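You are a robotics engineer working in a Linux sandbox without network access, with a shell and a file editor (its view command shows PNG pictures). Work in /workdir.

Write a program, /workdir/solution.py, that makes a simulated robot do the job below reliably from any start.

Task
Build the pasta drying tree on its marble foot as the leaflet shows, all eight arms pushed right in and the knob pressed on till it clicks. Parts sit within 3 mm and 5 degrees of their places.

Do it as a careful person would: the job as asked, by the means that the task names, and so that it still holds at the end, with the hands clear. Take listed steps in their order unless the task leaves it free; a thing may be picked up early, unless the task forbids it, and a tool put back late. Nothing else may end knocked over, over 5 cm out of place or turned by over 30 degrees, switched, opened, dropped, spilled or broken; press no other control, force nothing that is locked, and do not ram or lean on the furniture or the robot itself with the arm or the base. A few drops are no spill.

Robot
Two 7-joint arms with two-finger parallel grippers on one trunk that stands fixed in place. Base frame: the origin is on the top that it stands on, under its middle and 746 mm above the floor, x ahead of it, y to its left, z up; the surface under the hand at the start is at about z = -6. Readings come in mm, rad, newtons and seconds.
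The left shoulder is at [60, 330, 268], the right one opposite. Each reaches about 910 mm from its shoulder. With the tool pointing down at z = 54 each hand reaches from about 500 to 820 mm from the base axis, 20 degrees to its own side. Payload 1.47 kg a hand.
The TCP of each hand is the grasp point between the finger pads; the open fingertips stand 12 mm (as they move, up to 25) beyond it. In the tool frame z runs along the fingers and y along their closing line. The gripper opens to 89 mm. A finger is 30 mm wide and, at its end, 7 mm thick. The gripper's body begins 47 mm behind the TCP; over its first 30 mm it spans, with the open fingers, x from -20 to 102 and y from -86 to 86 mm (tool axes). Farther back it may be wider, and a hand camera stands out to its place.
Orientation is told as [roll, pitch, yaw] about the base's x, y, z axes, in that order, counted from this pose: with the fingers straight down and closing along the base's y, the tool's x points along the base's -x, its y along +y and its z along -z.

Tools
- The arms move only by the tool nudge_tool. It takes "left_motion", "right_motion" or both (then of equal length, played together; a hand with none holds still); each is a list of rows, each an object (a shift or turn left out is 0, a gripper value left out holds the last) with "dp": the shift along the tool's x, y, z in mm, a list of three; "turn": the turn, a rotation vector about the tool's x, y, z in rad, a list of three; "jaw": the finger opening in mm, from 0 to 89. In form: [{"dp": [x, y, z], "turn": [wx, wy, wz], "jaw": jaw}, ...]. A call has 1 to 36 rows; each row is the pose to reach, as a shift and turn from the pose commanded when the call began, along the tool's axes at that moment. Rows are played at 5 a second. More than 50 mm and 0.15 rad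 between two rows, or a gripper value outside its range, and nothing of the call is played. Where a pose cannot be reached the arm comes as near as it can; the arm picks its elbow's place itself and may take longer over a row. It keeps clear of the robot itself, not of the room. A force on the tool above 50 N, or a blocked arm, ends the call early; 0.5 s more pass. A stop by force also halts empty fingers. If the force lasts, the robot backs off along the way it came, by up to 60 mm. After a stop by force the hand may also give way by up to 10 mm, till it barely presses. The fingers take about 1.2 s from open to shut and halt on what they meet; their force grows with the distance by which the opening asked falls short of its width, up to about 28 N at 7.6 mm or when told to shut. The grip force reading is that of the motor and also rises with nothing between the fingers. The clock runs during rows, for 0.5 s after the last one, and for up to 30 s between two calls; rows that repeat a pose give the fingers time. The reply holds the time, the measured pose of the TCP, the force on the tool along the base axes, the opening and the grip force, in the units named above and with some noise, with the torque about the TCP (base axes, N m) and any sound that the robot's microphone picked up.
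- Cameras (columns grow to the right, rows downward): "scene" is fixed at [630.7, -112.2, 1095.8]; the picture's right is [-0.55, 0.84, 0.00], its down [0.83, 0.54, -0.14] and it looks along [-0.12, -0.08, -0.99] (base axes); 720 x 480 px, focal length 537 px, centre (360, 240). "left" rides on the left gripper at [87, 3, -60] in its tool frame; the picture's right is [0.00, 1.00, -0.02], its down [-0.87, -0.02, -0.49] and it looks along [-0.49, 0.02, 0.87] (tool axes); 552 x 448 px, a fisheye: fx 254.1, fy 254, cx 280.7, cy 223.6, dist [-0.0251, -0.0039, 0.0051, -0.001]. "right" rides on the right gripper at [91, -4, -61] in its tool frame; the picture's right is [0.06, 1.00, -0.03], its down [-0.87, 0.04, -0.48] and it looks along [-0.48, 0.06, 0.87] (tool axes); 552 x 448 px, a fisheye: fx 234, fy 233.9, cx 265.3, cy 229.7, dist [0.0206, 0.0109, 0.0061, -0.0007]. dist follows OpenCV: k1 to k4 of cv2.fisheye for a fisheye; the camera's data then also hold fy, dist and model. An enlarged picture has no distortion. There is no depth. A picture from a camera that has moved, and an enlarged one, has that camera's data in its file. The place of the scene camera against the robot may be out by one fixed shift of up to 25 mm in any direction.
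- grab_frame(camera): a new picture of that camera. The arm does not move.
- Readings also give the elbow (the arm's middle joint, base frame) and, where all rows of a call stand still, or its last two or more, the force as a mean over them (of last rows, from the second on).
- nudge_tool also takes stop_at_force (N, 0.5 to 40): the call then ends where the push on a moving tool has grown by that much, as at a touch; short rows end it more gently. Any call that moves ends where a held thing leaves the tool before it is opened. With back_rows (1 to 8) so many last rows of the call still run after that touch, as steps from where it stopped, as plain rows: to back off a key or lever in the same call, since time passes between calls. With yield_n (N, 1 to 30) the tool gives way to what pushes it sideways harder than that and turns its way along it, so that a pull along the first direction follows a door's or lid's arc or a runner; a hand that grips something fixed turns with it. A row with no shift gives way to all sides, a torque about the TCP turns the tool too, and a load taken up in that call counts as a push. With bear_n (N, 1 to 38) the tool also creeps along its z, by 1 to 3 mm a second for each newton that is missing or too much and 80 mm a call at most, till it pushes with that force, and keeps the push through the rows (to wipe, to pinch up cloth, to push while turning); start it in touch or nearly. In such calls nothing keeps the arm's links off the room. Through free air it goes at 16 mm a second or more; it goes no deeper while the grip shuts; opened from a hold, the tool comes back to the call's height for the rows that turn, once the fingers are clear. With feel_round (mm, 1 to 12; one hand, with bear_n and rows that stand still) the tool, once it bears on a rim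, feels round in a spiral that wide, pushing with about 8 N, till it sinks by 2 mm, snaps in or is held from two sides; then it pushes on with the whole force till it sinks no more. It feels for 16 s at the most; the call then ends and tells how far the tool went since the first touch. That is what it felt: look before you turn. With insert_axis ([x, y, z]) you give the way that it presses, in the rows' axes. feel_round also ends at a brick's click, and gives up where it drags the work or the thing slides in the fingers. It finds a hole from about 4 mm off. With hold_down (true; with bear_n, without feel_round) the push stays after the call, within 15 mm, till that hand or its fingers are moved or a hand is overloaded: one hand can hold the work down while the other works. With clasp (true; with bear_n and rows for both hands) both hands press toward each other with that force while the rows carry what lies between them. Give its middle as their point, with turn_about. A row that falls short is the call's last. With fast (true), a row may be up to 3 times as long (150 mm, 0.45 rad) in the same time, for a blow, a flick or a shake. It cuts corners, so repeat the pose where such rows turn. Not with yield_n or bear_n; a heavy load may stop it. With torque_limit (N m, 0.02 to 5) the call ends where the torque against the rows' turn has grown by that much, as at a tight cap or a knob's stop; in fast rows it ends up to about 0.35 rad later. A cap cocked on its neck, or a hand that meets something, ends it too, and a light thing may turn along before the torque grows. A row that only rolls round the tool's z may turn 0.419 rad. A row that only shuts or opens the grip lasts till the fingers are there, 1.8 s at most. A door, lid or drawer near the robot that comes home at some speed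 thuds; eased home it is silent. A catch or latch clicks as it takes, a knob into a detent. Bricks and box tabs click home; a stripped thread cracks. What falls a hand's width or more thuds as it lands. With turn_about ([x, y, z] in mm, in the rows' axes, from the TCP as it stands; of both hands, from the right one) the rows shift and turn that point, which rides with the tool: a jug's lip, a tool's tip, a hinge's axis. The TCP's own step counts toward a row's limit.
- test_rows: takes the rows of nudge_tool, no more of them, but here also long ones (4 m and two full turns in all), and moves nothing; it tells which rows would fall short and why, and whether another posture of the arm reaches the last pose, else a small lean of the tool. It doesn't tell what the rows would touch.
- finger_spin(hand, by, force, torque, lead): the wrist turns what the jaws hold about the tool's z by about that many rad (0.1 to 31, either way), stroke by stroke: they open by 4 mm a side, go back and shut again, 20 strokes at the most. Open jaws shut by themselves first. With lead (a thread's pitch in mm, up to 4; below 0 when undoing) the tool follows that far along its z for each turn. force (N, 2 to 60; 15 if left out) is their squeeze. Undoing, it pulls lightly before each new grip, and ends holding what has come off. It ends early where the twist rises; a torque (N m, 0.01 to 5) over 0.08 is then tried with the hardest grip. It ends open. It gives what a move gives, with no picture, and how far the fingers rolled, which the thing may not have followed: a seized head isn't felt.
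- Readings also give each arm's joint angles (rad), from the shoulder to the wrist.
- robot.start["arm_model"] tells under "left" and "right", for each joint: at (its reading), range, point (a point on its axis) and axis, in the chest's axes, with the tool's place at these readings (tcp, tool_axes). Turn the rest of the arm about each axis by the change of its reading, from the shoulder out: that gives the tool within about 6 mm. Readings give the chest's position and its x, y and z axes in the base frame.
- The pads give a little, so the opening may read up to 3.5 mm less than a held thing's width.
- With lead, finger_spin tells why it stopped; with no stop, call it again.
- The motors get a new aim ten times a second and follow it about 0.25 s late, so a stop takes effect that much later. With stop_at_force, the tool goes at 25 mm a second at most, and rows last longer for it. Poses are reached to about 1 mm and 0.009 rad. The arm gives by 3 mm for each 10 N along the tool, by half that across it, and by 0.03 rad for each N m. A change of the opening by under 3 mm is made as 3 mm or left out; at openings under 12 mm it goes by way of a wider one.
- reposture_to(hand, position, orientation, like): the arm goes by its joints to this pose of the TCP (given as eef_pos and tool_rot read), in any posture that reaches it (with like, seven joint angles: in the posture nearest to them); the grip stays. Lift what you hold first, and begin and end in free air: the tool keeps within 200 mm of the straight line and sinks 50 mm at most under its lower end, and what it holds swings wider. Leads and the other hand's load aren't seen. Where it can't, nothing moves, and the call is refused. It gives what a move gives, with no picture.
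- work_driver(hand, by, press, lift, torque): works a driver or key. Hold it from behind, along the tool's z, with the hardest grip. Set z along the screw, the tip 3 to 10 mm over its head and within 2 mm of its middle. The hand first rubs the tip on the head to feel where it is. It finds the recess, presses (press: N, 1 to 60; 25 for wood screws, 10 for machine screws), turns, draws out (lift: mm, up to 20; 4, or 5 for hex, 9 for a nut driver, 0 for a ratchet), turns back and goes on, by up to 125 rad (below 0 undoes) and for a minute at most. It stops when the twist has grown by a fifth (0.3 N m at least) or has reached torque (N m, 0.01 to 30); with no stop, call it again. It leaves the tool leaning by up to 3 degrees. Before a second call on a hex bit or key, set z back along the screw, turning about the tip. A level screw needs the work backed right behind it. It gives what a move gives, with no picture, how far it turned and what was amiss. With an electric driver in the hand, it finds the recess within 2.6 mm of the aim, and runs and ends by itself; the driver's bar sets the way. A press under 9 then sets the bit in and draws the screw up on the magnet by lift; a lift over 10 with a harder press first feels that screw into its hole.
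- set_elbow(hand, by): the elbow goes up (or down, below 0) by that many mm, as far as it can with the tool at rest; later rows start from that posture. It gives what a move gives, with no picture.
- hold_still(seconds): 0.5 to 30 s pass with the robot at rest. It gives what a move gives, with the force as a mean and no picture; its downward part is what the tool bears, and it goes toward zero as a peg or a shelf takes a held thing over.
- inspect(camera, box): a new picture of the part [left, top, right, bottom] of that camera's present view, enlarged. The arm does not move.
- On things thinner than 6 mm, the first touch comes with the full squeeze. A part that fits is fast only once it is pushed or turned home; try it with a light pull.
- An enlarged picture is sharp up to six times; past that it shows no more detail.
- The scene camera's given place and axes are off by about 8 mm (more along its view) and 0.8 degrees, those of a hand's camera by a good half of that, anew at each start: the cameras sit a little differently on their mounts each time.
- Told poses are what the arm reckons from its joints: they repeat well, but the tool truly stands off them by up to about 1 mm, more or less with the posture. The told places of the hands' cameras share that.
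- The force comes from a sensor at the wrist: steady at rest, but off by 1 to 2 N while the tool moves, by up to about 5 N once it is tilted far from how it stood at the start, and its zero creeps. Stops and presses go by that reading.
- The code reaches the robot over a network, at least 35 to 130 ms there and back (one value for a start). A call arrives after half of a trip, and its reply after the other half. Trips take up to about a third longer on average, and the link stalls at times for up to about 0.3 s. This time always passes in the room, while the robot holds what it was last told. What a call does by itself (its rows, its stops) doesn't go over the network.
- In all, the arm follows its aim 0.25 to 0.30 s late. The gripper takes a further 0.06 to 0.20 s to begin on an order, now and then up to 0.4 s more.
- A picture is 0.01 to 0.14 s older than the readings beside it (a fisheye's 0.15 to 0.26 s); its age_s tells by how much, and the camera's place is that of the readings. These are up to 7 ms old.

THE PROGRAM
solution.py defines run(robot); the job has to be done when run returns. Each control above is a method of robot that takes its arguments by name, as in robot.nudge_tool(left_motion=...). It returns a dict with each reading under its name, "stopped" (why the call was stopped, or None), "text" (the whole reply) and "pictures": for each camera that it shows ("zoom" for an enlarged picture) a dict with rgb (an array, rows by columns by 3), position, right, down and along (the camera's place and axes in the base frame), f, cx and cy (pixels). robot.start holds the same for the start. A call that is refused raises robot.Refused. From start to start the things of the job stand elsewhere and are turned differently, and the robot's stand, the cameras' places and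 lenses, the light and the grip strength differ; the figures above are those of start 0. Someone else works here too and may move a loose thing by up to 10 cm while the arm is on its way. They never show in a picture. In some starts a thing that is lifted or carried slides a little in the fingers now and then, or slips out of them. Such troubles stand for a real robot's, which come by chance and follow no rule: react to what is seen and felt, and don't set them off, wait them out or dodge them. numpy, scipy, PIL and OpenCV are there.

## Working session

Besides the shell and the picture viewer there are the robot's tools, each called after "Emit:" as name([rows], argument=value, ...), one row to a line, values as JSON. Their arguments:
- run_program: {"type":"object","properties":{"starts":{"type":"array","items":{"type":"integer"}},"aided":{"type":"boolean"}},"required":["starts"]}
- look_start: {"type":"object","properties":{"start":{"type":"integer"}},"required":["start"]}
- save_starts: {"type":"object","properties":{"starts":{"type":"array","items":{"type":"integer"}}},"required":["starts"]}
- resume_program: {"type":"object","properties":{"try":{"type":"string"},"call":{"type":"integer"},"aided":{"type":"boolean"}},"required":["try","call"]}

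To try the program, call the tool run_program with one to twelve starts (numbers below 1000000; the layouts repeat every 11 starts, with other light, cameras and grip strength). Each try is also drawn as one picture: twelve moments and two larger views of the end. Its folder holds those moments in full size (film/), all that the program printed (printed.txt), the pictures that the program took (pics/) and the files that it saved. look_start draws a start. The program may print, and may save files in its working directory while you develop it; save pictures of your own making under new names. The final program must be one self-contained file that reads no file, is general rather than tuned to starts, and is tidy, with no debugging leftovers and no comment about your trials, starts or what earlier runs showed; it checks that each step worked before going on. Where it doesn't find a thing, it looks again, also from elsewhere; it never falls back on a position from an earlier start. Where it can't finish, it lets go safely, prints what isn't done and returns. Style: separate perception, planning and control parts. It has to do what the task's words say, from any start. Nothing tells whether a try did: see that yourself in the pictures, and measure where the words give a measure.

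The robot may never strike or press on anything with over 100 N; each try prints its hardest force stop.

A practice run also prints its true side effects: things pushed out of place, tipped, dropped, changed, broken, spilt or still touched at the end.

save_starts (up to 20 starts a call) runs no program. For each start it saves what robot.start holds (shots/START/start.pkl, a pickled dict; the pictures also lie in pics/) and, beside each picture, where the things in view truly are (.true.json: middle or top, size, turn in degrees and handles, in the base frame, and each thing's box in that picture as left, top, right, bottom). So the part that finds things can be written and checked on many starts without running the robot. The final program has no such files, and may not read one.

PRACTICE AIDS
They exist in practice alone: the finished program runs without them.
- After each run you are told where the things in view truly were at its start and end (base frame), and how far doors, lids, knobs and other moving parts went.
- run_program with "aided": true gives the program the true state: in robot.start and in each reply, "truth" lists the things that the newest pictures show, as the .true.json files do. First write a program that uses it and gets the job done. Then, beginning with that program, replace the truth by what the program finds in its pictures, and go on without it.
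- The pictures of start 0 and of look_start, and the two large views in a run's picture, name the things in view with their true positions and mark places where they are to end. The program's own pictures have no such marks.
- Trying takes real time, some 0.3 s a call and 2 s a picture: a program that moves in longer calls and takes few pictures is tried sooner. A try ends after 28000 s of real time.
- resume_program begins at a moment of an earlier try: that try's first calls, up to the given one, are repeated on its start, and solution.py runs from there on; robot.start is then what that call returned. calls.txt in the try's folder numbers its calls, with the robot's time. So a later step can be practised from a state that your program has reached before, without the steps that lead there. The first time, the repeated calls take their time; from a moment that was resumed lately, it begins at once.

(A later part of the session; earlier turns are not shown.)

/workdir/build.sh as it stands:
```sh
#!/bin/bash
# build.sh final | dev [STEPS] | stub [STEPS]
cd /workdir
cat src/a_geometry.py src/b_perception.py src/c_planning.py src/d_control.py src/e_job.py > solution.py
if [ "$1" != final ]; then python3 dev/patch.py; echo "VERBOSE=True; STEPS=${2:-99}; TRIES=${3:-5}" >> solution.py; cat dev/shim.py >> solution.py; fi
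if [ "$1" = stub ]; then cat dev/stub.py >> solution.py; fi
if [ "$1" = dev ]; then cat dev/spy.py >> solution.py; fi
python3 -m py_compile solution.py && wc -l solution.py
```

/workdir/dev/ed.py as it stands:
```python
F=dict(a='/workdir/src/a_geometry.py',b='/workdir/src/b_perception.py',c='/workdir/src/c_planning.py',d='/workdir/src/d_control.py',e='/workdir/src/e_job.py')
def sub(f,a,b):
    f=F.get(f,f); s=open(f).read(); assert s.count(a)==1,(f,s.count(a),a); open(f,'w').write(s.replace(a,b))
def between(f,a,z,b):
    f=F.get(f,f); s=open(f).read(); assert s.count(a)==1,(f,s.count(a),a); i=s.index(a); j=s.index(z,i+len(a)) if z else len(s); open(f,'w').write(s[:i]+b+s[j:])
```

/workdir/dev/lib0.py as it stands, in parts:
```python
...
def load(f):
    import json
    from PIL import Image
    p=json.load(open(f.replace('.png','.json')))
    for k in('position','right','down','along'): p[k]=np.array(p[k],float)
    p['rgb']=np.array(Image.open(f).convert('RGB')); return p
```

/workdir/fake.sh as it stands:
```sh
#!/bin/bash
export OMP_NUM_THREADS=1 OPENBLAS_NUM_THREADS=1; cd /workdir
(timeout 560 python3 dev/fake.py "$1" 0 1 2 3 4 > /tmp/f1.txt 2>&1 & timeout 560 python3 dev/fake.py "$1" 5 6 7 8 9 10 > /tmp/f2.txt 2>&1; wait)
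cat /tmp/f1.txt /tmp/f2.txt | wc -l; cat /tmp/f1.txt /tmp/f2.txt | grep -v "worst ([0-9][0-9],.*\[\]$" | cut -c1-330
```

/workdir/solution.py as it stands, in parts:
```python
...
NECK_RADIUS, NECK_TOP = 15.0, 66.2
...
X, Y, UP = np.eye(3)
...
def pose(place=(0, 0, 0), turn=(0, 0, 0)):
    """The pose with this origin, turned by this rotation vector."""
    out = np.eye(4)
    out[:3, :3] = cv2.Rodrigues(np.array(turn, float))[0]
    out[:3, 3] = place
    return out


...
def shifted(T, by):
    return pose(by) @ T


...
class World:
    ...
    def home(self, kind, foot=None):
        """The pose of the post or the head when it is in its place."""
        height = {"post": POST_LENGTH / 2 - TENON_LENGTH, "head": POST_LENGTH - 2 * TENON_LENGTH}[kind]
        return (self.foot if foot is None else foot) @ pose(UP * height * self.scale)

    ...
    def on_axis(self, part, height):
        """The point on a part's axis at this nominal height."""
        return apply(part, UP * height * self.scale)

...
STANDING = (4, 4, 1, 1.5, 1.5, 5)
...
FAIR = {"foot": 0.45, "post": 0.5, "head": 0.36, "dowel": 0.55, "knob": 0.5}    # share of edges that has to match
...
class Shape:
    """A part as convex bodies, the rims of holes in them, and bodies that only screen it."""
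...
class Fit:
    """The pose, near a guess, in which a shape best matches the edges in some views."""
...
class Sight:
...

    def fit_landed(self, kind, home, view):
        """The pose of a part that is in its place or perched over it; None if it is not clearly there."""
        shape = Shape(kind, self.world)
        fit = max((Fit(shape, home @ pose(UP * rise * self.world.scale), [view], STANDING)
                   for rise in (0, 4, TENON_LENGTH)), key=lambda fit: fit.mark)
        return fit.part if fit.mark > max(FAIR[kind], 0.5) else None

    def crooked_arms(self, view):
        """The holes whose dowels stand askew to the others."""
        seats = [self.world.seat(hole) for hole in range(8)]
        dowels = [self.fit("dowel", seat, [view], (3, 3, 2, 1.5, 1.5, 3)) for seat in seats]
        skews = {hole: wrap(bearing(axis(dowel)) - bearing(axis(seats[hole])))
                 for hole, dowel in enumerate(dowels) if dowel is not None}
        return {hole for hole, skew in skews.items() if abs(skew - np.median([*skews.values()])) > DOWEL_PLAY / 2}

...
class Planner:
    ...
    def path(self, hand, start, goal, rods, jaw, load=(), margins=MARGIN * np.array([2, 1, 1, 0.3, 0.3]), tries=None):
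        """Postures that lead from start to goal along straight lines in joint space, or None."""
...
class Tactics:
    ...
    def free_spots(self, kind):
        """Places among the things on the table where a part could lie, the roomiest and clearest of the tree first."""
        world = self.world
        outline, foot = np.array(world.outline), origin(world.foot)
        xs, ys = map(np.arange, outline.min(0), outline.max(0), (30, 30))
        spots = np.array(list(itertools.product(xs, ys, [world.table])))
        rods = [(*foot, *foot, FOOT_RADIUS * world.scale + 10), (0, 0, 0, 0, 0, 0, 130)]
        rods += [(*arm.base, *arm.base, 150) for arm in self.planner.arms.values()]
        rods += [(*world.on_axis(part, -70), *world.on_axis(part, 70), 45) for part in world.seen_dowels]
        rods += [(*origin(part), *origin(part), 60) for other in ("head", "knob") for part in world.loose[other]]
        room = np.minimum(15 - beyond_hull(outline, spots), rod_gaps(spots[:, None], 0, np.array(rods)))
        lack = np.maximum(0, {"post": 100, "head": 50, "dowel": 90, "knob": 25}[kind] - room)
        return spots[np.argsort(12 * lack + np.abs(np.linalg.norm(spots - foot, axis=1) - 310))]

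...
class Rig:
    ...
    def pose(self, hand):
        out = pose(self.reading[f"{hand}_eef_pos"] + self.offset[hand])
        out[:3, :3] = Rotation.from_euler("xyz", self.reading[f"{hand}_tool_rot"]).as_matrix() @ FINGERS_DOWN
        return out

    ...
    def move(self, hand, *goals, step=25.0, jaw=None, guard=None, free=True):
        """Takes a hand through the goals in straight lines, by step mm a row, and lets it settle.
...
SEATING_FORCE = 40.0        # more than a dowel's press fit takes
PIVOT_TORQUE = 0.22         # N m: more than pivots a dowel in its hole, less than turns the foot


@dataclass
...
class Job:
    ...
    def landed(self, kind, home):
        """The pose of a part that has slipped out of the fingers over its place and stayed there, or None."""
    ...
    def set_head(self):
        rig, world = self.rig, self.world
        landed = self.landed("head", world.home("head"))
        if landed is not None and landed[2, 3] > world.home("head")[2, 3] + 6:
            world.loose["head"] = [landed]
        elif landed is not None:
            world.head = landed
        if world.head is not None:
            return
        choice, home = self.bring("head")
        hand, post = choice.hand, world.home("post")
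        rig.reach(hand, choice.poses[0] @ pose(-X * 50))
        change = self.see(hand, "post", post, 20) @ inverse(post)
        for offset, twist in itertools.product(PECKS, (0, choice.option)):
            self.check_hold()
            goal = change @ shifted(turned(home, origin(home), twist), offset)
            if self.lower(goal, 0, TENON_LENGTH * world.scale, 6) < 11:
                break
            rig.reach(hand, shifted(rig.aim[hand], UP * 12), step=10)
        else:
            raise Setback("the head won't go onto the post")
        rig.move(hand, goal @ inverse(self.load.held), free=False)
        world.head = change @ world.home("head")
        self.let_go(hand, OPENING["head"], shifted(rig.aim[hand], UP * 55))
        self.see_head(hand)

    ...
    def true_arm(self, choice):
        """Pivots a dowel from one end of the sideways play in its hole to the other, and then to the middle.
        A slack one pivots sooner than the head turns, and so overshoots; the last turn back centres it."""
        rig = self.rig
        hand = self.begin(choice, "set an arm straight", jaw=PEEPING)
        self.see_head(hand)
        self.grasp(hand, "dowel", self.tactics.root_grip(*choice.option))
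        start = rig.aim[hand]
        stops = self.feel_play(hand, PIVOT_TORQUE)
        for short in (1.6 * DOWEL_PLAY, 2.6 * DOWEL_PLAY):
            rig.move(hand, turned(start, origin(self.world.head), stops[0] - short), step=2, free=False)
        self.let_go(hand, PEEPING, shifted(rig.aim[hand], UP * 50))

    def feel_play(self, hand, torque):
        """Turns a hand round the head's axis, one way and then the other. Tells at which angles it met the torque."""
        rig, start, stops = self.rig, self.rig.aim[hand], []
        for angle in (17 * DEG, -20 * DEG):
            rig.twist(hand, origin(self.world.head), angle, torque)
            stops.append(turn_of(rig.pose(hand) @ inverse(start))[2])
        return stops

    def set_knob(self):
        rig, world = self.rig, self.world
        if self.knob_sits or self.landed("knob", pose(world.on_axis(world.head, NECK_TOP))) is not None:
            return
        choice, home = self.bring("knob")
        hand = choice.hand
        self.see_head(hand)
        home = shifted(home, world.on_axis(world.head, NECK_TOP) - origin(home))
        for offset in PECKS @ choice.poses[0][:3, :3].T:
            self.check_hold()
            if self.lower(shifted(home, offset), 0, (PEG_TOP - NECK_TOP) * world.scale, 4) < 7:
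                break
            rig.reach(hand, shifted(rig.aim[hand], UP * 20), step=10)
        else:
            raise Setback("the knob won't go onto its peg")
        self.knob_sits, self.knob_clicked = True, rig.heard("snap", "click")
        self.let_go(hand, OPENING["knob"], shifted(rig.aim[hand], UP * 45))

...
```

Emit:
run_program(starts=[116,112,113], aided=true)

```text
start 116: the program ran to its end; ended at 1859 s after 1012 calls; force stops 0; side effects: none; picture: runs/061_start116/film.png
truly, at the start (base frame, mm): marble foot middle [417.0, -119.0, 5.0], turned 138.0 degrees; square post middle [525.0, 19.0, 5.0], turned 55.0 degrees; round head middle [462.0, -355.0, 31.0], turned 33.0 degrees; dowel arm middle [683.0, -231.0, 9.0], turned -118.0 degrees; dowel arm middle [646.0, -211.0, 9.0], turned -118.0 degrees; dowel arm middle [608.0, -191.0, 9.0], turned -118.0 degrees; dowel arm middle [571.0, -171.0, 9.0], turned -118.0 degrees; dowel arm middle [274.0, 6.0, 9.0], turned -167.0 degrees; dowel arm middle [265.0, 47.0, 9.0], turned -167.0 degrees; dowel arm middle [255.0, 88.0, 9.0], turned -167.0 degrees; dowel arm middle [245.0, 130.0, 9.0], turned -167.0 degrees; green knob middle [172.0, -132.0, 6.0], turned 43.0 degrees; dowel rest middle [260.0, 68.0, 0.0], turned 103.0 degrees; leaflet middle [298.0, -510.0, 115.0], turned 138.0 degrees; dowel rest middle [627.0, -201.0, 0.0], turned 152.0 degrees
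truly, at the end (base frame, mm): marble foot middle [397.0, -103.0, 5.0], turned 68.0 degrees; square post middle [397.0, -103.0, 89.0], turned 156.0 degrees; round head middle [397.0, -103.0, 199.0], turned -23.0 degrees; dowel arm middle [434.0, -194.0, 204.0], turned -68.0 degrees; dowel arm middle [361.0, -12.0, 203.0], turned -68.0 degrees; dowel arm middle [358.0, -194.0, 202.0], turned -113.0 degrees; dowel arm middle [488.0, -142.0, 202.0], turned 156.0 degrees; dowel arm middle [436.0, -13.0, 202.0], turned -113.0 degrees; dowel arm middle [307.0, -64.0, 203.0], turned -24.0 degrees; dowel arm middle [306.0, -140.0, 203.0], turned 22.0 degrees; dowel arm middle [489.0, -67.0, 202.0], turned -159.0 degrees; green knob middle [397.0, -103.0, 241.0], turned 75.0 degrees; leaflet middle [298.0, -510.0, 115.0], turned 138.0 degrees; dowel rest middle [627.0, -200.0, 0.0], turned 152.0 degrees
red one']
    stops [ 2.2 -5.9]
   . 1006 square_head nud r 1853.1 [ 397.5 -102.5  239.8] F [0.7 0.2 0.4] M [-0.07, 0.11, -0.01] o 30.0  
   . 1007 let_go nud r 1854.7 [ 397.5 -102.5  239.8] F [0.6 0.2 0.3] M [-0.04, 0.11, -0.01] o 50.0  
   . 1008 let_go nud r 1856.3 [ 397.3 -102.7  305. ] F [0.2 0.3 0.3] M [-0.04, 0.07, -0.02] o 50.0  
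   . 1009 park rep r 1858.6 [ 430.4 -355.   369.3] F [0.5 0.2 0.1] M [-0.04, 0.08, -0.01] o 50.0 dq 0.00 
                                                                                                                                                                                                                                                                                                                                                                                                                                                                                                                                                                                                                                                                                                                                                                                                                                                                                                                                                                                                                                                                                                                                                                                                                                                                                                                                                                                                                                                                                                                                                                                                                                                                                                                                                                                                                                                                                                                                                                                                                                                                                
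## end call 1009 t 1858.6 real 3330 cpu 131 filled 8

start 112: the program ran to its end; ended at 913 s after 488 calls; force stops 0; side effects: yd tree head on the floor; picture: runs/061_start112/film.png
truly, at the start (base frame, mm): marble foot middle [366.0, -98.0, 6.0], turned 26.0 degrees; square post middle [376.0, 114.0, 6.0], turned 41.0 degrees; round head middle [484.0, -317.0, 30.0], turned 143.0 degrees; dowel arm middle [678.0, -294.0, 10.0], turned -135.0 degrees; dowel arm middle [664.0, -272.0, 10.0], turned -135.0 degrees; dowel arm middle [623.0, -239.0, 10.0], turned -135.0 degrees; dowel arm middle [595.0, -211.0, 10.0], turned -135.0 degrees; dowel arm middle [224.0, 126.0, 10.0], turned -139.0 degrees; dowel arm middle [198.0, 156.0, 10.0], turned -139.0 degrees; dowel arm middle [172.0, 186.0, 10.0], turned -139.0 degrees; dowel arm middle [138.0, 232.0, 6.0], turned -145.0 degrees; green knob middle [182.0, -158.0, 8.0], turned 26.0 degrees; leaflet middle [335.0, -579.0, 124.0], turned 128.0 degrees; dowel rest middle [636.0, -253.0, 2.0], turned 135.0 degrees; dowel rest middle [185.0, 171.0, 2.0], turned 131.0 degrees
truly, at the end (base frame, mm): marble foot middle [366.0, -98.0, 6.0], turned 26.0 degrees; square post middle [366.0, -98.0, 84.0], turned -154.0 degrees; dowel arm middle [678.0, -294.0, 10.0], turned -135.0 degrees; dowel arm middle [664.0, -272.0, 10.0], turned -135.0 degrees; dowel arm middle [623.0, -239.0, 10.0], turned -135.0 degrees; dowel arm middle [595.0, -211.0, 10.0], turned -135.0 degrees; dowel arm middle [224.0, 126.0, 10.0], turned -139.0 degrees; dowel arm middle [198.0, 156.0, 10.0], turned -139.0 degrees; dowel arm middle [172.0, 186.0, 10.0], turned -139.0 degrees; dowel arm middle [138.0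, 232.0, 6.0], turned -145.0 degrees; green knob middle [182.0, -158.0, 8.0], turned 26.0 degrees; leaflet middle [335.0, -579.0, 124.0], turned 128.0 degrees; dowel rest middle [636.0, -253.0, 2.0], turned 135.0 degrees
4 -595.9   59.2] moved [ 4.4 -1.5  4.3] [-4.2  4.1 -1.8] err [-433.6 -277.7  737.8] yaw -8.7 tilt 147.9/49
  fit collect head n [485] mark 0.16 at [-105.4 -563.9   34. ] moved [ 0.7 -4.2  1.6] [-3.3 -2.  18.3] err [-418.1 -284.3  744.6] yaw -9.6 tilt 87.5/49
  fit collect head n [485] mark 0.15 at [-118.9 -591.    54.2] moved [-5.6  6.3 -0.8] [8.3 1.3 7.7] err [-442.5 -271.3  733.7] yaw 3.5 tilt 145.0/49
Setback: no head is to be seen.
GAVE UP
                                                                                                                                                                                                                                                                                                                                                                                                                                                                                                                                                                                                                                                                                                                                                                                                                                                                                                                                                                                                                                                                                                                                                                                                                                                                                                                                                                                                                                                                                                                                                                                                                                                                                                                                                                                                   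                                                                                                                                                                                                                                                                             
## end call 485 t 902.4 real 1264 cpu 365 filled 0

start 113: the program ran to its end; ended at 400 s after 260 calls; force stops 0; side effects: yd tree arm2 is still touched; picture: runs/061_start113/film.png
truly, at the start (base frame, mm): marble foot middle [165.0, 62.0, 4.0], turned 83.0 degrees; square post middle [379.0, 41.0, 4.0], turned -169.0 degrees; round head middle [48.0, -147.0, 31.0], turned 154.0 degrees; dowel arm middle [274.0, -226.0, 9.0], turned -165.0 degrees; dowel arm middle [258.0, -185.0, 9.0], turned -165.0 degrees; dowel arm middle [247.0, -143.0, 9.0], turned -165.0 degrees; dowel arm middle [235.0, -101.0, 9.0], turned -165.0 degrees; dowel arm middle [295.0, 334.0, 9.0], turned -148.0 degrees; dowel arm middle [273.0, 372.0, 9.0], turned -148.0 degrees; dowel arm middle [250.0, 409.0, 9.0], turned -148.0 degrees; dowel arm middle [227.0, 446.0, 9.0], turned -148.0 degrees; green knob middle [-41.0, 201.0, 6.0], turned 27.0 degrees; dowel rest middle [261.0, 390.0, 0.0], turned 122.0 degrees; dowel rest middle [252.0, -164.0, 0.0], turned 105.0 degrees
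truly, at the end (base frame, mm): marble foot middle [165.0, 62.0, 4.0], turned 83.0 degrees; square post middle [165.0, 62.0, 90.0], turned 174.0 degrees; round head middle [165.0, 62.0, 203.0], turned 173.0 degrees; dowel arm middle [274.0, -226.0, 9.0], turned -165.0 degrees; dowel arm middle [299.0, -174.0, 205.0], turned -165.0 degrees; dowel arm middle [342.0, 24.0, 8.0], turned -120.0 degrees; dowel arm middle [342.0, 24.0, -4.0], turned -120.0 degrees; dowel arm middle [295.0, 334.0, 9.0], turned -148.0 degrees; dowel arm middle [273.0, 372.0, 9.0], turned -148.0 degrees; dowel arm middle [250.0, 409.0, 9.0], turned -148.0 degrees; dowel arm middle [227.0, 446.0, 9.0], turned -148.0 degrees; green knob middle [342.0, 265.0, 6.0], turned -17.0 degrees; dowel rest middle [252.0, -164.0, 0.0], turned 105.0 degrees; dowel rest middle [261.0, 390.0, 0.0], turned 122.0 degrees
at [ 287.9 -177.   146.7] moved [ 0.  0. -0.] [-0.  0. -0.] err [-0.1 -0.  -0.3] yaw 0.7 tilt 89.7/0
Setback: no dowel can be brought to a hole.
   . 256 draw_back nud r 399.4 [ 324.1 -166.3  224.1] F [-0.4  0.2 -0.2] M [-0.05, -0.05, 0.02] o 11.2  
  fit check_hold dowel n [257] mark 0.69 at [ 299.  -173.5  204.5] moved [-0.1  0.   0.1] [-0.  -0.   0.1] err [ 0.  -0.5 -0.5] yaw 0.9 tilt 89.7/0
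Setback: no dowel can be brought to a hole.
GAVE UP
                                                                                                                                                                                                                                                                                                                                                                                                                                                                                                                                                                                                                                                                                                                                                                                                                                                                                                                                                                                                                                                                                                                                                                                                                                                                                                                                                                                                                                                                                                                                                                                                                                                                                                                                                                                                                                                                                                                                                                                                                                                                                
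## end call 257 t 399.4 real 483 cpu 50 filled 0
```

```bash
cd /workdir && ./build.sh final >/dev/null; for r in runs/061_*; do echo $r; grep -a "INJECT\|LANDED\|lowered\|^Setback\|GAVE\|Error" $r/printed.txt | cut -c1-110 | sed 's/Setback: //; s/ slipped out of the fingers./ slipped/' | uniq | tr -s ' ' | tr '\n' '|'; echo; done; python3 dev/end.py runs/061_* | cut -c1-200
```

```text
runs/061_start112
 lowered 0.2 tilt 0.0|INJECT ('post', True)|the post slipped|LANDED post [ 0.7 0.7 -0. ]|the fingers shut to 0.0 mm, which is not the head.|the head is not where it was.|LANDED head None| lowered 18.2 tilt 0.1|INJECT ('head', False)|the head slipped|LANDED head None|no head is to be seen.|GAVE UP|
runs/061_start113
 lowered 0.7 tilt 0.0|INJECT ('post', True)|the post slipped|LANDED post [ 0.2 -1.3 -0.6]| lowered 0.0 tilt 0.2|INJECT ('head', True)|the head slipped|LANDED head [ 0.6 -1.3 0.7]|the fingers met something above the knob.|no dowel can be brought to a hole.|GAVE UP|
runs/061_start116
 lowered 11.9 tilt 0.0| lowered 20.8 tilt 0.0| lowered 20.4 tilt 0.0| lowered 17.8 tilt 0.0| lowered 16.8 tilt 0.0| lowered -1.0 tilt 0.0|INJECT ('post', True)|the post slipped|LANDED post [2.3 1.3 2.1]| lowered 0.3 tilt 0.2|INJECT ('head', True)|the head slipped|LANDED head [ 1. 0.2 -0.2]|INJECT ('dowel', 0)|the dowel slipped|LANDED dowel [2.5 3.6 0.1]|the fingers shut to 18.1 mm, which is not the dowel.|INJECT ('dowel', 6)|the dowel slipped|LANDED dowel [ 1.3 3.7 -0.2]| lowered 1.6 tilt 0.0|INJECT ('knob', True)|the knob slipped|LANDED knob [-0.5 0.3 -0.1]|
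runs/061_start112 ?
61_start113 s 1.035 head [  0.   0. 199.] [163.0, 243.0] tilt 0 yaw 0.0 post [(1.0, 180)] knob []
     (r+170.7 t-39.8 z-5 a+22 e0)
61_start116 s 1.012 head [  0.   0. 194.] [160.0, 238.0] tilt 0 yaw -1.0 post [(-2.0, 0)] knob [(array([ 0. ,  0. , -0.6]), [226.0, 256.0], 0)]
     (r-0.2 t-1.5 z-1 a-1 e5) (r-0.5 t-2.4 z-2 a-1 e4) (r+0.6 t-2.1 z-3 a-1 e3) (r+0.6 t-2.1 z-3 a-2 e3) (r-0.3 t-2.4 z-3 a-1 e3) (r-0.3 t-2.4 z-2 a-2 e3) (r-0.2 t-1.5 z-2 a-1 e3) (r+0.4 t-2.8 z-3 a-2
```

```bash
cd /workdir && awk '/## the_post/{f=1} /## the_head/{f=0} f' runs/061_start116/printed.txt | grep -a "fit \|lower " | cut -c1-175 | sed 's/ n \[[0-9, ]*\]//; s/\[.stopped.*//' | tr -s ' ' | head -12; python3 - <<'E'
import pickle,glob,numpy as np
B=[];A=[]
for r in sorted(glob.glob('/workdir/runs/0[3-6]*/log.pkl')):
    try: L=pickle.load(open(r,'rb'))
    except Exception: continue
    st=[i for i,e in enumerate(L) if e['f']=='state' and e['step']==14]
    if not st or not any(e['f']=='state' and e['step']==17 for e in L): continue
    s=L[st[0]]['world']['scale']
    def dz(T):
        H=[t for t in T or [] if t['name']=='round head'] if T and 'name' in T[0] else [t for t in T or [] if 'round head' in t.values()]
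        if not H: return None
        h=np.array(H[0]['centre']); D={tuple(t['centre']) for t in T if 'dowel arm' in [v for v in t.values() if isinstance(v,str)] and t['centre'][2]>150}
        return [d[2]-h[2]-5.2*s for d in D] if len(D)==8 else None
    after=[dz(v['truth']) for e in L[st[0]:] for v in e['views']]; after=[a for a in after if a]
    if after: B+=after[0]; A+=after[-1]; last=(r[14:26],np.round(sorted(after[0]),1),np.round(sorted(after[-1]),1))
print(len(B),'before',np.mean(B).round(2),np.histogram(B,np.arange(-3.5,3.6))[0],'after',np.mean(A).round(2),np.histogram(A,np.arange(-3.5,3.6))[0]); print(last)
E
```

```text
 fit locate post mark 0.84 at [524.2 19.7 4.1] moved [-0.2 -1.8 -1.4] [-0. -0.2 -0.4] err [-0.8 0.7 -0.9] yaw 0.1 tilt 89.5/90
 fit found post [524.2 19.7 5.8] tilt 90
 fit set_post foot mark 0.97 at [ 416.9 -117.8 18.6] moved [-0.3 0.8 0.1] [0.1 0.1 0. ] err [-0.1 1.3 0.4] yaw 0.2 tilt 0.1/0
 fit check_hold post mark 0.46 at [ 415.7 -121.7 149.9] moved [-2.8 0.5 2.2] [-0.2 1.6 -0.1] err [-1.3 -1.7 0.9] yaw -0.1 tilt 1.7/0
 fit check_hold post mark 0.59 at [ 413.6 -124.4 150.6] moved [-5.7 0.8 4.1] [-0.8 4.7 -0.8] err [-3.4 -4.4 1.6] yaw -0.8 tilt 4.8/0
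 . 96 lower nud r 126.8 [433.8 -96.8 128.3] F [ 0.3 -0.7 -0.8] M [0.07, -0.12, -0.26] o 26.4 
 fit check_hold post mark 0.66 at [ 418.9 -113.9 127.4] moved [ 2.3 -0.8 -3.3] [0.5 0.7 0.4] err [-1.1 -0.9 2.4] yaw -0.2 tilt 0.7/4
 . 101 lower nud r 133.5 [ 431.9 -100.7 136.2] F [ 0.1 -0.6 0.2] M [0.03, 0.04, -0.06] o 26.4 
 fit check_hold post mark 0.70 at [ 416.2 -118.4 133.3] moved [1.5 0. 0.2] [-0. -4.8 -0. ] err [-0.8 -0.4 0.3] yaw -0.3 tilt 5.0/5
 . 106 lower nud r 140.4 [ 432.2 -100.6 139. ] F [ 0.1 -0.5 0.3] M [0.02, 0.08, -0.06] o 26.4 
 fit check_hold post mark 0.53 at [ 417.5 -117.8 133.5] moved [-0.2 0.3 2. ] [ 0.1 0.2 -0.1] err [-1.5 -1.8 -0.5] yaw 0.0 tilt 0.0/0
 . 111 lower nud r 147.4 [ 431.8 -102.5 137.7] F [-0.8 -0.9 1. ] M [0.01, 0.12, -0.07] o 26.4 
152 before -0.21 [ 0 17 32 60 37  6  0] after -0.67 [ 0 25 54 56 17  0  0]
('061_start116', array([-2.3, -2.3, -1.3, -1.3, -1.3, -0.3, -0.3,  0.7]), array([-2.3, -2.3, -2.3, -2.3, -1.3, -1.3, -0.3, -0.3]))
```

```bash
cd /workdir && export OMP_NUM_THREADS=1 OPENBLAS_NUM_THREADS=1 && cat > /tmp/e3.py <<'E'
import sys; sys.path.insert(0,'dev')
from ed import *
between('b','    def fit_landed(self, kind, home, view):','    def crooked_arms(self, view):','''    def fit_landed(self, kind, home, view):
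        """The pose of a part that is clearly in its place, or None."""
        fit = Fit(Shape(kind, self.world), home, [view], STANDING)
        return fit.part if fit.mark > max(FAIR[kind], 0.5) else None

''')
sub('e','''        landed = self.landed("head", world.home("head"))
        if landed is not None and landed[2, 3] > world.home("head")[2, 3] + 6:
            world.loose["head"] = [landed]
        elif landed is not None:
            world.head = landed
        if world.head is not None:''','''        if world.head is None:
            world.head = self.landed("head", world.home("head"))
        if world.head is not None:''')
sub('e','pose(world.on_axis(world.head, NECK_TOP))) is not None:','pose(world.on_axis(world.head, NECK_TOP + 2))) is not None:')
sub('c','''        rods += [(*world.on_axis(part, -70), *world.on_axis(part, 70), 45) for part in world.seen_dowels]
''','''        rods += [(*world.on_axis(part, -70), *world.on_axis(part, 70), 45)
                 for part in world.seen_dowels + world.loose["dowel"]]
''')
sub('e','''        start = rig.aim[hand]
        stops = self.feel_play(hand, PIVOT_TORQUE)
''','''        start = shifted(rig.aim[hand], UP * PIVOT_SAG)
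        rig.move(hand, start, free=False)
        stops = self.feel_play(hand, PIVOT_TORQUE)
''')
sub('e','''less than turns the foot
''','''less than turns the foot
PIVOT_SAG = 0.5             # by which a dowel sinks at the fingers while it is pivoted
''')
E
python3 /tmp/e3.py && ./build.sh final && awk 'length>120' solution.py; grep -n -A7 "def fit_landed" solution.py | cut -c1-110; ./fake.sh "[1]" | cut -c1-90
```

```text
2436 solution.py
619:    def fit_landed(self, kind, home, view):
620-        """The pose of a part that is clearly in its place, or None."""
621-        fit = Fit(Shape(kind, self.world), home, [view], STANDING)
622-        return fit.part if fit.mark > max(FAIR[kind], 0.5) else None
623-
624-    def crooked_arms(self, view):
625-        """The holes whose dowels stand askew to the others."""
626-        seats = [self.world.seat(hole) for hole in range(8)]
11
L 1 seed 1 s0.97 hops 134 legs 6 worst (14, 'unhook') turns [-45, 150, 15, -30, -105, -75]
L 2 seed 1 s1.05 hops 123 legs 4 worst (31, 'press_dowel') turns [45, 45, 105, 90] t 52 ['
L 3 seed 1 s0.96 hops 149 legs 5 worst (10, 'begin') turns [30, 15, 30, 45, 90] t 92 ['put
L 4 seed 1 s1.06 hops 144 legs 4 worst (16, 'park') turns [15, 45, -30, -90, -90] t 59 ['a
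L 7 seed 1 s1.03 hops 104 legs 5 worst (27, 'feed') turns [-45, -45] t 27 ['arm 2:rolls -3
L 8 seed 1 s0.95 hops 115 legs 3 worst (12, 'park') turns [-60, -45, -90] t 63 ['put [412.
L 9 seed 1 s1.04 hops 118 legs 5 worst (15, 'unhook') turns [-30, -90, 30, 105] t 25 ['put
L 10 seed 1 s0.95 hops 119 legs 4 worst (15, 'feed') turns [-45, -45, -180] t 41 ['arm 1:p
```

```bash
cd /workdir && cp solution.py /tmp/sol_before.py && ./build.sh final && cmp solution.py /tmp/sol_before.py && echo same && wc -l solution.py && python3 -m py_compile solution.py && ls runs | tail -5 && cat dev/tol.py
```

```text
2436 solution.py
same
2436 solution.py
059_start114
060_start105
061_start112
061_start113
061_start116
"""tolerance check from the rounded true end positions: lines 'start foot(x y z yaw) post(..) head(..) 8 dowels knob'"""
import sys,numpy as np
wrap=lambda a,p:(a+p/2)%p-p/2
for l in sys.stdin:
    v=np.array(l.replace(',',' ').split(),float)
    if not len(v): continue
    n,v=int(v[0]),v[1:].reshape(-1,4); F,P,H,D,K=v[0],v[1],v[2],v[3:11],v[11]; s=(K[2]-F[2])/233.6
    d=D[:,:3]-H[:3]; az=np.degrees(np.arctan2(d[:,1],d[:,0])); off=wrap(az-H[3],45); off-=np.clip(np.median(off),-.5,.5)
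    E=np.column_stack([np.hypot(d[:,0],d[:,1])-97.2*s,np.radians(off)*97.2*s,d[:,2]-5.2*s]); e=np.linalg.norm(E,axis=1)
    print(n,'s%.2f'%s,'post %.0f/%.0f'%(np.hypot(*(P-F)[:2]),wrap(P[3]-F[3],90)),'head %.0f/%.0f'%(np.hypot(*(H-F)[:2]),wrap(H[3]-P[3],90)),'knob dz %.1f'%(K[2]-H[2]-42.1*s),'arms',np.sort(e)[::-1][:3].round(1),'worst',E[e.argmax()].round(1),'yaw',np.abs(wrap(D[:,3]-H[3],45)).max(),'dz',E[:,2].min().round(1),E[:,2].max().round(1))
```

```bash
cd /workdir && diff -ru src_059 src | head -400
```

```text
diff -ru src_059/a_geometry.py src/a_geometry.py
--- src_059/a_geometry.py	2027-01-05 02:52:14.173190018 +0000
+++ src/a_geometry.py	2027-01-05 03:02:48.872069110 +0000
@@ -160,6 +160,11 @@
         finally:
             vars(self).update(kept)
 
+    def home(self, kind, foot=None):
+        """The pose of the post or the head when it is in its place."""
+        height = {"post": POST_LENGTH / 2 - TENON_LENGTH, "head": POST_LENGTH - 2 * TENON_LENGTH}[kind]
+        return (self.foot if foot is None else foot) @ pose(UP * height * self.scale)
+
     def seat(self, hole, head=None):
         """The pose of a dowel that is home in this hole of the head."""
         head = self.head if head is None else head
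diff -ru src_059/b_perception.py src/b_perception.py
--- src_059/b_perception.py	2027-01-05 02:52:14.172921038 +0000
+++ src/b_perception.py	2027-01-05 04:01:05.540244700 +0000
@@ -423,6 +423,11 @@
                 return foot
         return None
 
+    def fit_landed(self, kind, home, view):
+        """The pose of a part that is clearly in its place, or None."""
+        fit = Fit(Shape(kind, self.world), home, [view], STANDING)
+        return fit.part if fit.mark > max(FAIR[kind], 0.5) else None
+
     def crooked_arms(self, view):
         """The holes whose dowels stand askew to the others."""
         seats = [self.world.seat(hole) for hole in range(8)]
diff -ru src_059/c_planning.py src/c_planning.py
--- src_059/c_planning.py	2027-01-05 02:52:14.173125508 +0000
+++ src/c_planning.py	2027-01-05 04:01:05.541311501 +0000
@@ -452,7 +452,7 @@
         """The foot's pose at the site, turned so that the first dowel has a hole within easy reach."""
         world, site = self.world, self.site()
         grasp, _, taken = self.grasps("dowel", pose_along(UP * (world.table + REST_HEIGHT), X))[0]
-        with world.supposing(head=site @ pose(UP * (POST_LENGTH - 2 * TENON_LENGTH) * world.scale)):
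+        with world.supposing(head=world.home("head", site)):
             marks = np.array([[self.fitting(hand, hole, inverse(grasp) @ taken)[0].mark
                                for hole in (np.arange(24) + 0.5) / 3] for hand in OTHER])
         marks = np.clip(np.minimum(marks, np.roll(marks, 1, 1)).max(0), 0, EASY).reshape(4, 6).max(0)
@@ -560,18 +560,16 @@
 
     def mounting(self, hand, kind, held):
         """The way to bring the post, head or knob down onto its place: over it, home, and what may follow."""
-        world, s = self.world, self.world.scale
-        grip = inverse(held)
-        options = []
+        world, grip, options = self.world, inverse(held), []
         if kind == "post":
             for k in range(4):
-                home = world.foot @ pose(UP * (POST_LENGTH / 2 - TENON_LENGTH) * s, UP * k * np.pi / 2) @ grip
+                home = world.home("post") @ pose(turn=UP * k * np.pi / 2) @ grip
                 moved = world.stand @ inverse(world.foot) @ home
                 options.append(([shifted(home, UP * 60), home, moved, backed(moved, 70)], 0, None))
         elif kind == "head":
             if tilt_of(held) < 157 * DEG:
                 return Choice(-np.inf)
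-            top = world.foot @ pose(UP * (POST_LENGTH - 2 * TENON_LENGTH) * s)
+            top = world.home("head")
             for k, other in itertools.product(range(8), (np.pi / 4, -np.pi / 4)):
                 home = top @ pose(turn=UP * k * np.pi / 4) @ grip
                 options.append(([shifted(home, UP * 60), home, turned(home, origin(top), other)], 0, other))
@@ -716,7 +714,8 @@
         spots = np.array(list(itertools.product(xs, ys, [world.table])))
         rods = [(*foot, *foot, FOOT_RADIUS * world.scale + 10), (0, 0, 0, 0, 0, 0, 130)]
         rods += [(*arm.base, *arm.base, 150) for arm in self.planner.arms.values()]
-        rods += [(*world.on_axis(part, -70), *world.on_axis(part, 70), 45) for part in world.seen_dowels]
+        rods += [(*world.on_axis(part, -70), *world.on_axis(part, 70), 45)
+                 for part in world.seen_dowels + world.loose["dowel"]]
         rods += [(*origin(part), *origin(part), 60) for other in ("head", "knob") for part in world.loose[other]]
         room = np.minimum(15 - beyond_hull(outline, spots), rod_gaps(spots[:, None], 0, np.array(rods)))
         lack = np.maximum(0, {"post": 100, "head": 50, "dowel": 90, "knob": 25}[kind] - room)
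diff -ru src_059/e_job.py src/e_job.py
--- src_059/e_job.py	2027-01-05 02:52:14.173063348 +0000
+++ src/e_job.py	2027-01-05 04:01:05.541597241 +0000
@@ -9,6 +9,7 @@
 PECKS = 1.9 * np.array([(0, 0, 0), X, -X, Y, -Y, 2 * X, -2 * X, X + Y, -X - Y, X - Y, Y - X])    # tries round a hole
 SEATING_FORCE = 40.0        # more than a dowel's press fit takes
 PIVOT_TORQUE = 0.22         # N m: more than pivots a dowel in its hole, less than turns the foot
+PIVOT_SAG = 0.5             # by which a dowel sinks at the fingers while it is pivoted
 
 
 @dataclass
@@ -151,6 +152,16 @@
         world.foot = shifted(world.foot, shift)
         world.head = None if world.head is None else shifted(world.head, shift)
 
+    def landed(self, kind, home):
+        """The pose of a part that has slipped out of the fingers over its place and stayed there, or None."""
+        world = self.world
+        if self.load or world.loose[kind] or all(np.linalg.norm(spot - home[:2, 3]) > 70 for spot in world.missed):
+            return None
+        choice = best(choice for hand in OTHER
+                      for choice in self.tactics.vantages(hand, world.middle(kind, home), 300, (-8, 8)))
+        hand = self.begin(choice, f"look for the {kind}", jaw=89)
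+        return self.sight.fit_landed(kind, home, self.look(hand, self.sight.bounds(kind, home, 40)))
+
     def see(self, hand, kind, guess, margin, window=None):
         """The pose of the foot or of a part that stands on it."""
         view = self.look(hand, self.sight.bounds(window or kind, guess, margin))
@@ -310,8 +321,9 @@
     def lower(self, home, at, depth, force):
         """Lowers the load into or onto its place till it bears; tells how far short of home it is."""
         rig, load = self.rig, self.load
-        self.aim_load(shifted(home, UP * (depth + 5)), at)
-        rig.move(load.hand, shifted(rig.aim[load.hand], -UP * (depth + 5 + force / 3)), step=2, guard=force, free=False)
+        self.aim_load(home @ pose(UP * (depth + 5)), at)
+        down = -axis(home) * (depth + 5 + force / 3)
+        rig.move(load.hand, shifted(rig.aim[load.hand], down), step=2, guard=force, free=False)
         self.check_load()
         return self.world.on_axis(rig.pose(load.hand) @ load.held, at)[2] - self.world.on_axis(home, at)[2]
 
@@ -360,7 +372,8 @@
 
     def set_post(self):
         rig, world = self.rig, self.world
-        if world.post_stands:
+        if world.post_stands or self.landed("post", world.home("post")) is not None:
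+            world.post_stands = True
             return
         world.stand = self.tactics.stand()
         choice, home = self.bring("post")
@@ -396,23 +409,24 @@
 
     def set_head(self):
         rig, world = self.rig, self.world
+        if world.head is None:
+            world.head = self.landed("head", world.home("head"))
         if world.head is not None:
             return
         choice, home = self.bring("head")
-        hand = choice.hand
-        post = world.foot @ pose(UP * (POST_LENGTH / 2 - TENON_LENGTH) * world.scale)
+        hand, post = choice.hand, world.home("post")
         rig.reach(hand, choice.poses[0] @ pose(-X * 50))
         change = self.see(hand, "post", post, 20) @ inverse(post)
         for offset, twist in itertools.product(PECKS, (0, choice.option)):
             self.check_hold()
             goal = change @ shifted(turned(home, origin(home), twist), offset)
-            if self.lower(goal, 0, TENON_LENGTH * world.scale, 6) < 6:
+            if self.lower(goal, 0, TENON_LENGTH * world.scale, 6) < 11:
                 break
             rig.reach(hand, shifted(rig.aim[hand], UP * 12), step=10)
         else:
             raise Setback("the head won't go onto the post")
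         rig.move(hand, goal @ inverse(self.load.held), free=False)
-        world.head = change @ world.foot @ pose(UP * (POST_LENGTH - 2 * TENON_LENGTH) * world.scale)
+        world.head = change @ world.home("head")
         self.let_go(hand, OPENING["head"], shifted(rig.aim[hand], UP * 55))
         self.see_head(hand)
 
@@ -456,6 +470,10 @@
     def fit_arm(self, count):
         """Sees to it that so many arms are home."""
         rig, world = self.rig, self.world
+        for hole in self.tactics.open_holes():
+            if self.proud is None and self.landed("dowel", world.seat(hole) @ pose(UP * HOLE_DEPTH / 2)) is not None:
+                world.filled.add(hole)
+                self.proud = hole
         if self.proud is not None:
             ways = [self.tactics.fitting(hand, self.proud) for hand in OTHER]
         elif len(world.filled) >= count:
@@ -639,14 +657,17 @@
                 return
 
     def true_arm(self, choice):
-        """Pivots a dowel from one end of the sideways play in its hole to the other, and then to the middle."""
+        """Pivots a dowel from one end of the sideways play in its hole to the other, and then to the middle.
+        A slack one pivots sooner than the head turns, and so overshoots; the last turn back centres it."""
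         rig = self.rig
         hand = self.begin(choice, "set an arm straight", jaw=PEEPING)
         self.see_head(hand)
         self.grasp(hand, "dowel", self.tactics.root_grip(*choice.option))
-        start = rig.aim[hand]
+        start = shifted(rig.aim[hand], UP * PIVOT_SAG)
+        rig.move(hand, start, free=False)
         stops = self.feel_play(hand, PIVOT_TORQUE)
-        rig.move(hand, turned(start, origin(self.world.head), stops[0] - 1.6 * DOWEL_PLAY), step=2, free=False)
+        for short in (1.6 * DOWEL_PLAY, 2.6 * DOWEL_PLAY):
+            rig.move(hand, turned(start, origin(self.world.head), stops[0] - short), step=2, free=False)
         self.let_go(hand, PEEPING, shifted(rig.aim[hand], UP * 50))
 
     def feel_play(self, hand, torque):
@@ -659,7 +680,7 @@
 
     def set_knob(self):
         rig, world = self.rig, self.world
-        if self.knob_sits:
+        if self.knob_sits or self.landed("knob", pose(world.on_axis(world.head, NECK_TOP + 2))) is not None:
             return
         choice, home = self.bring("knob")
         hand = choice.hand
```

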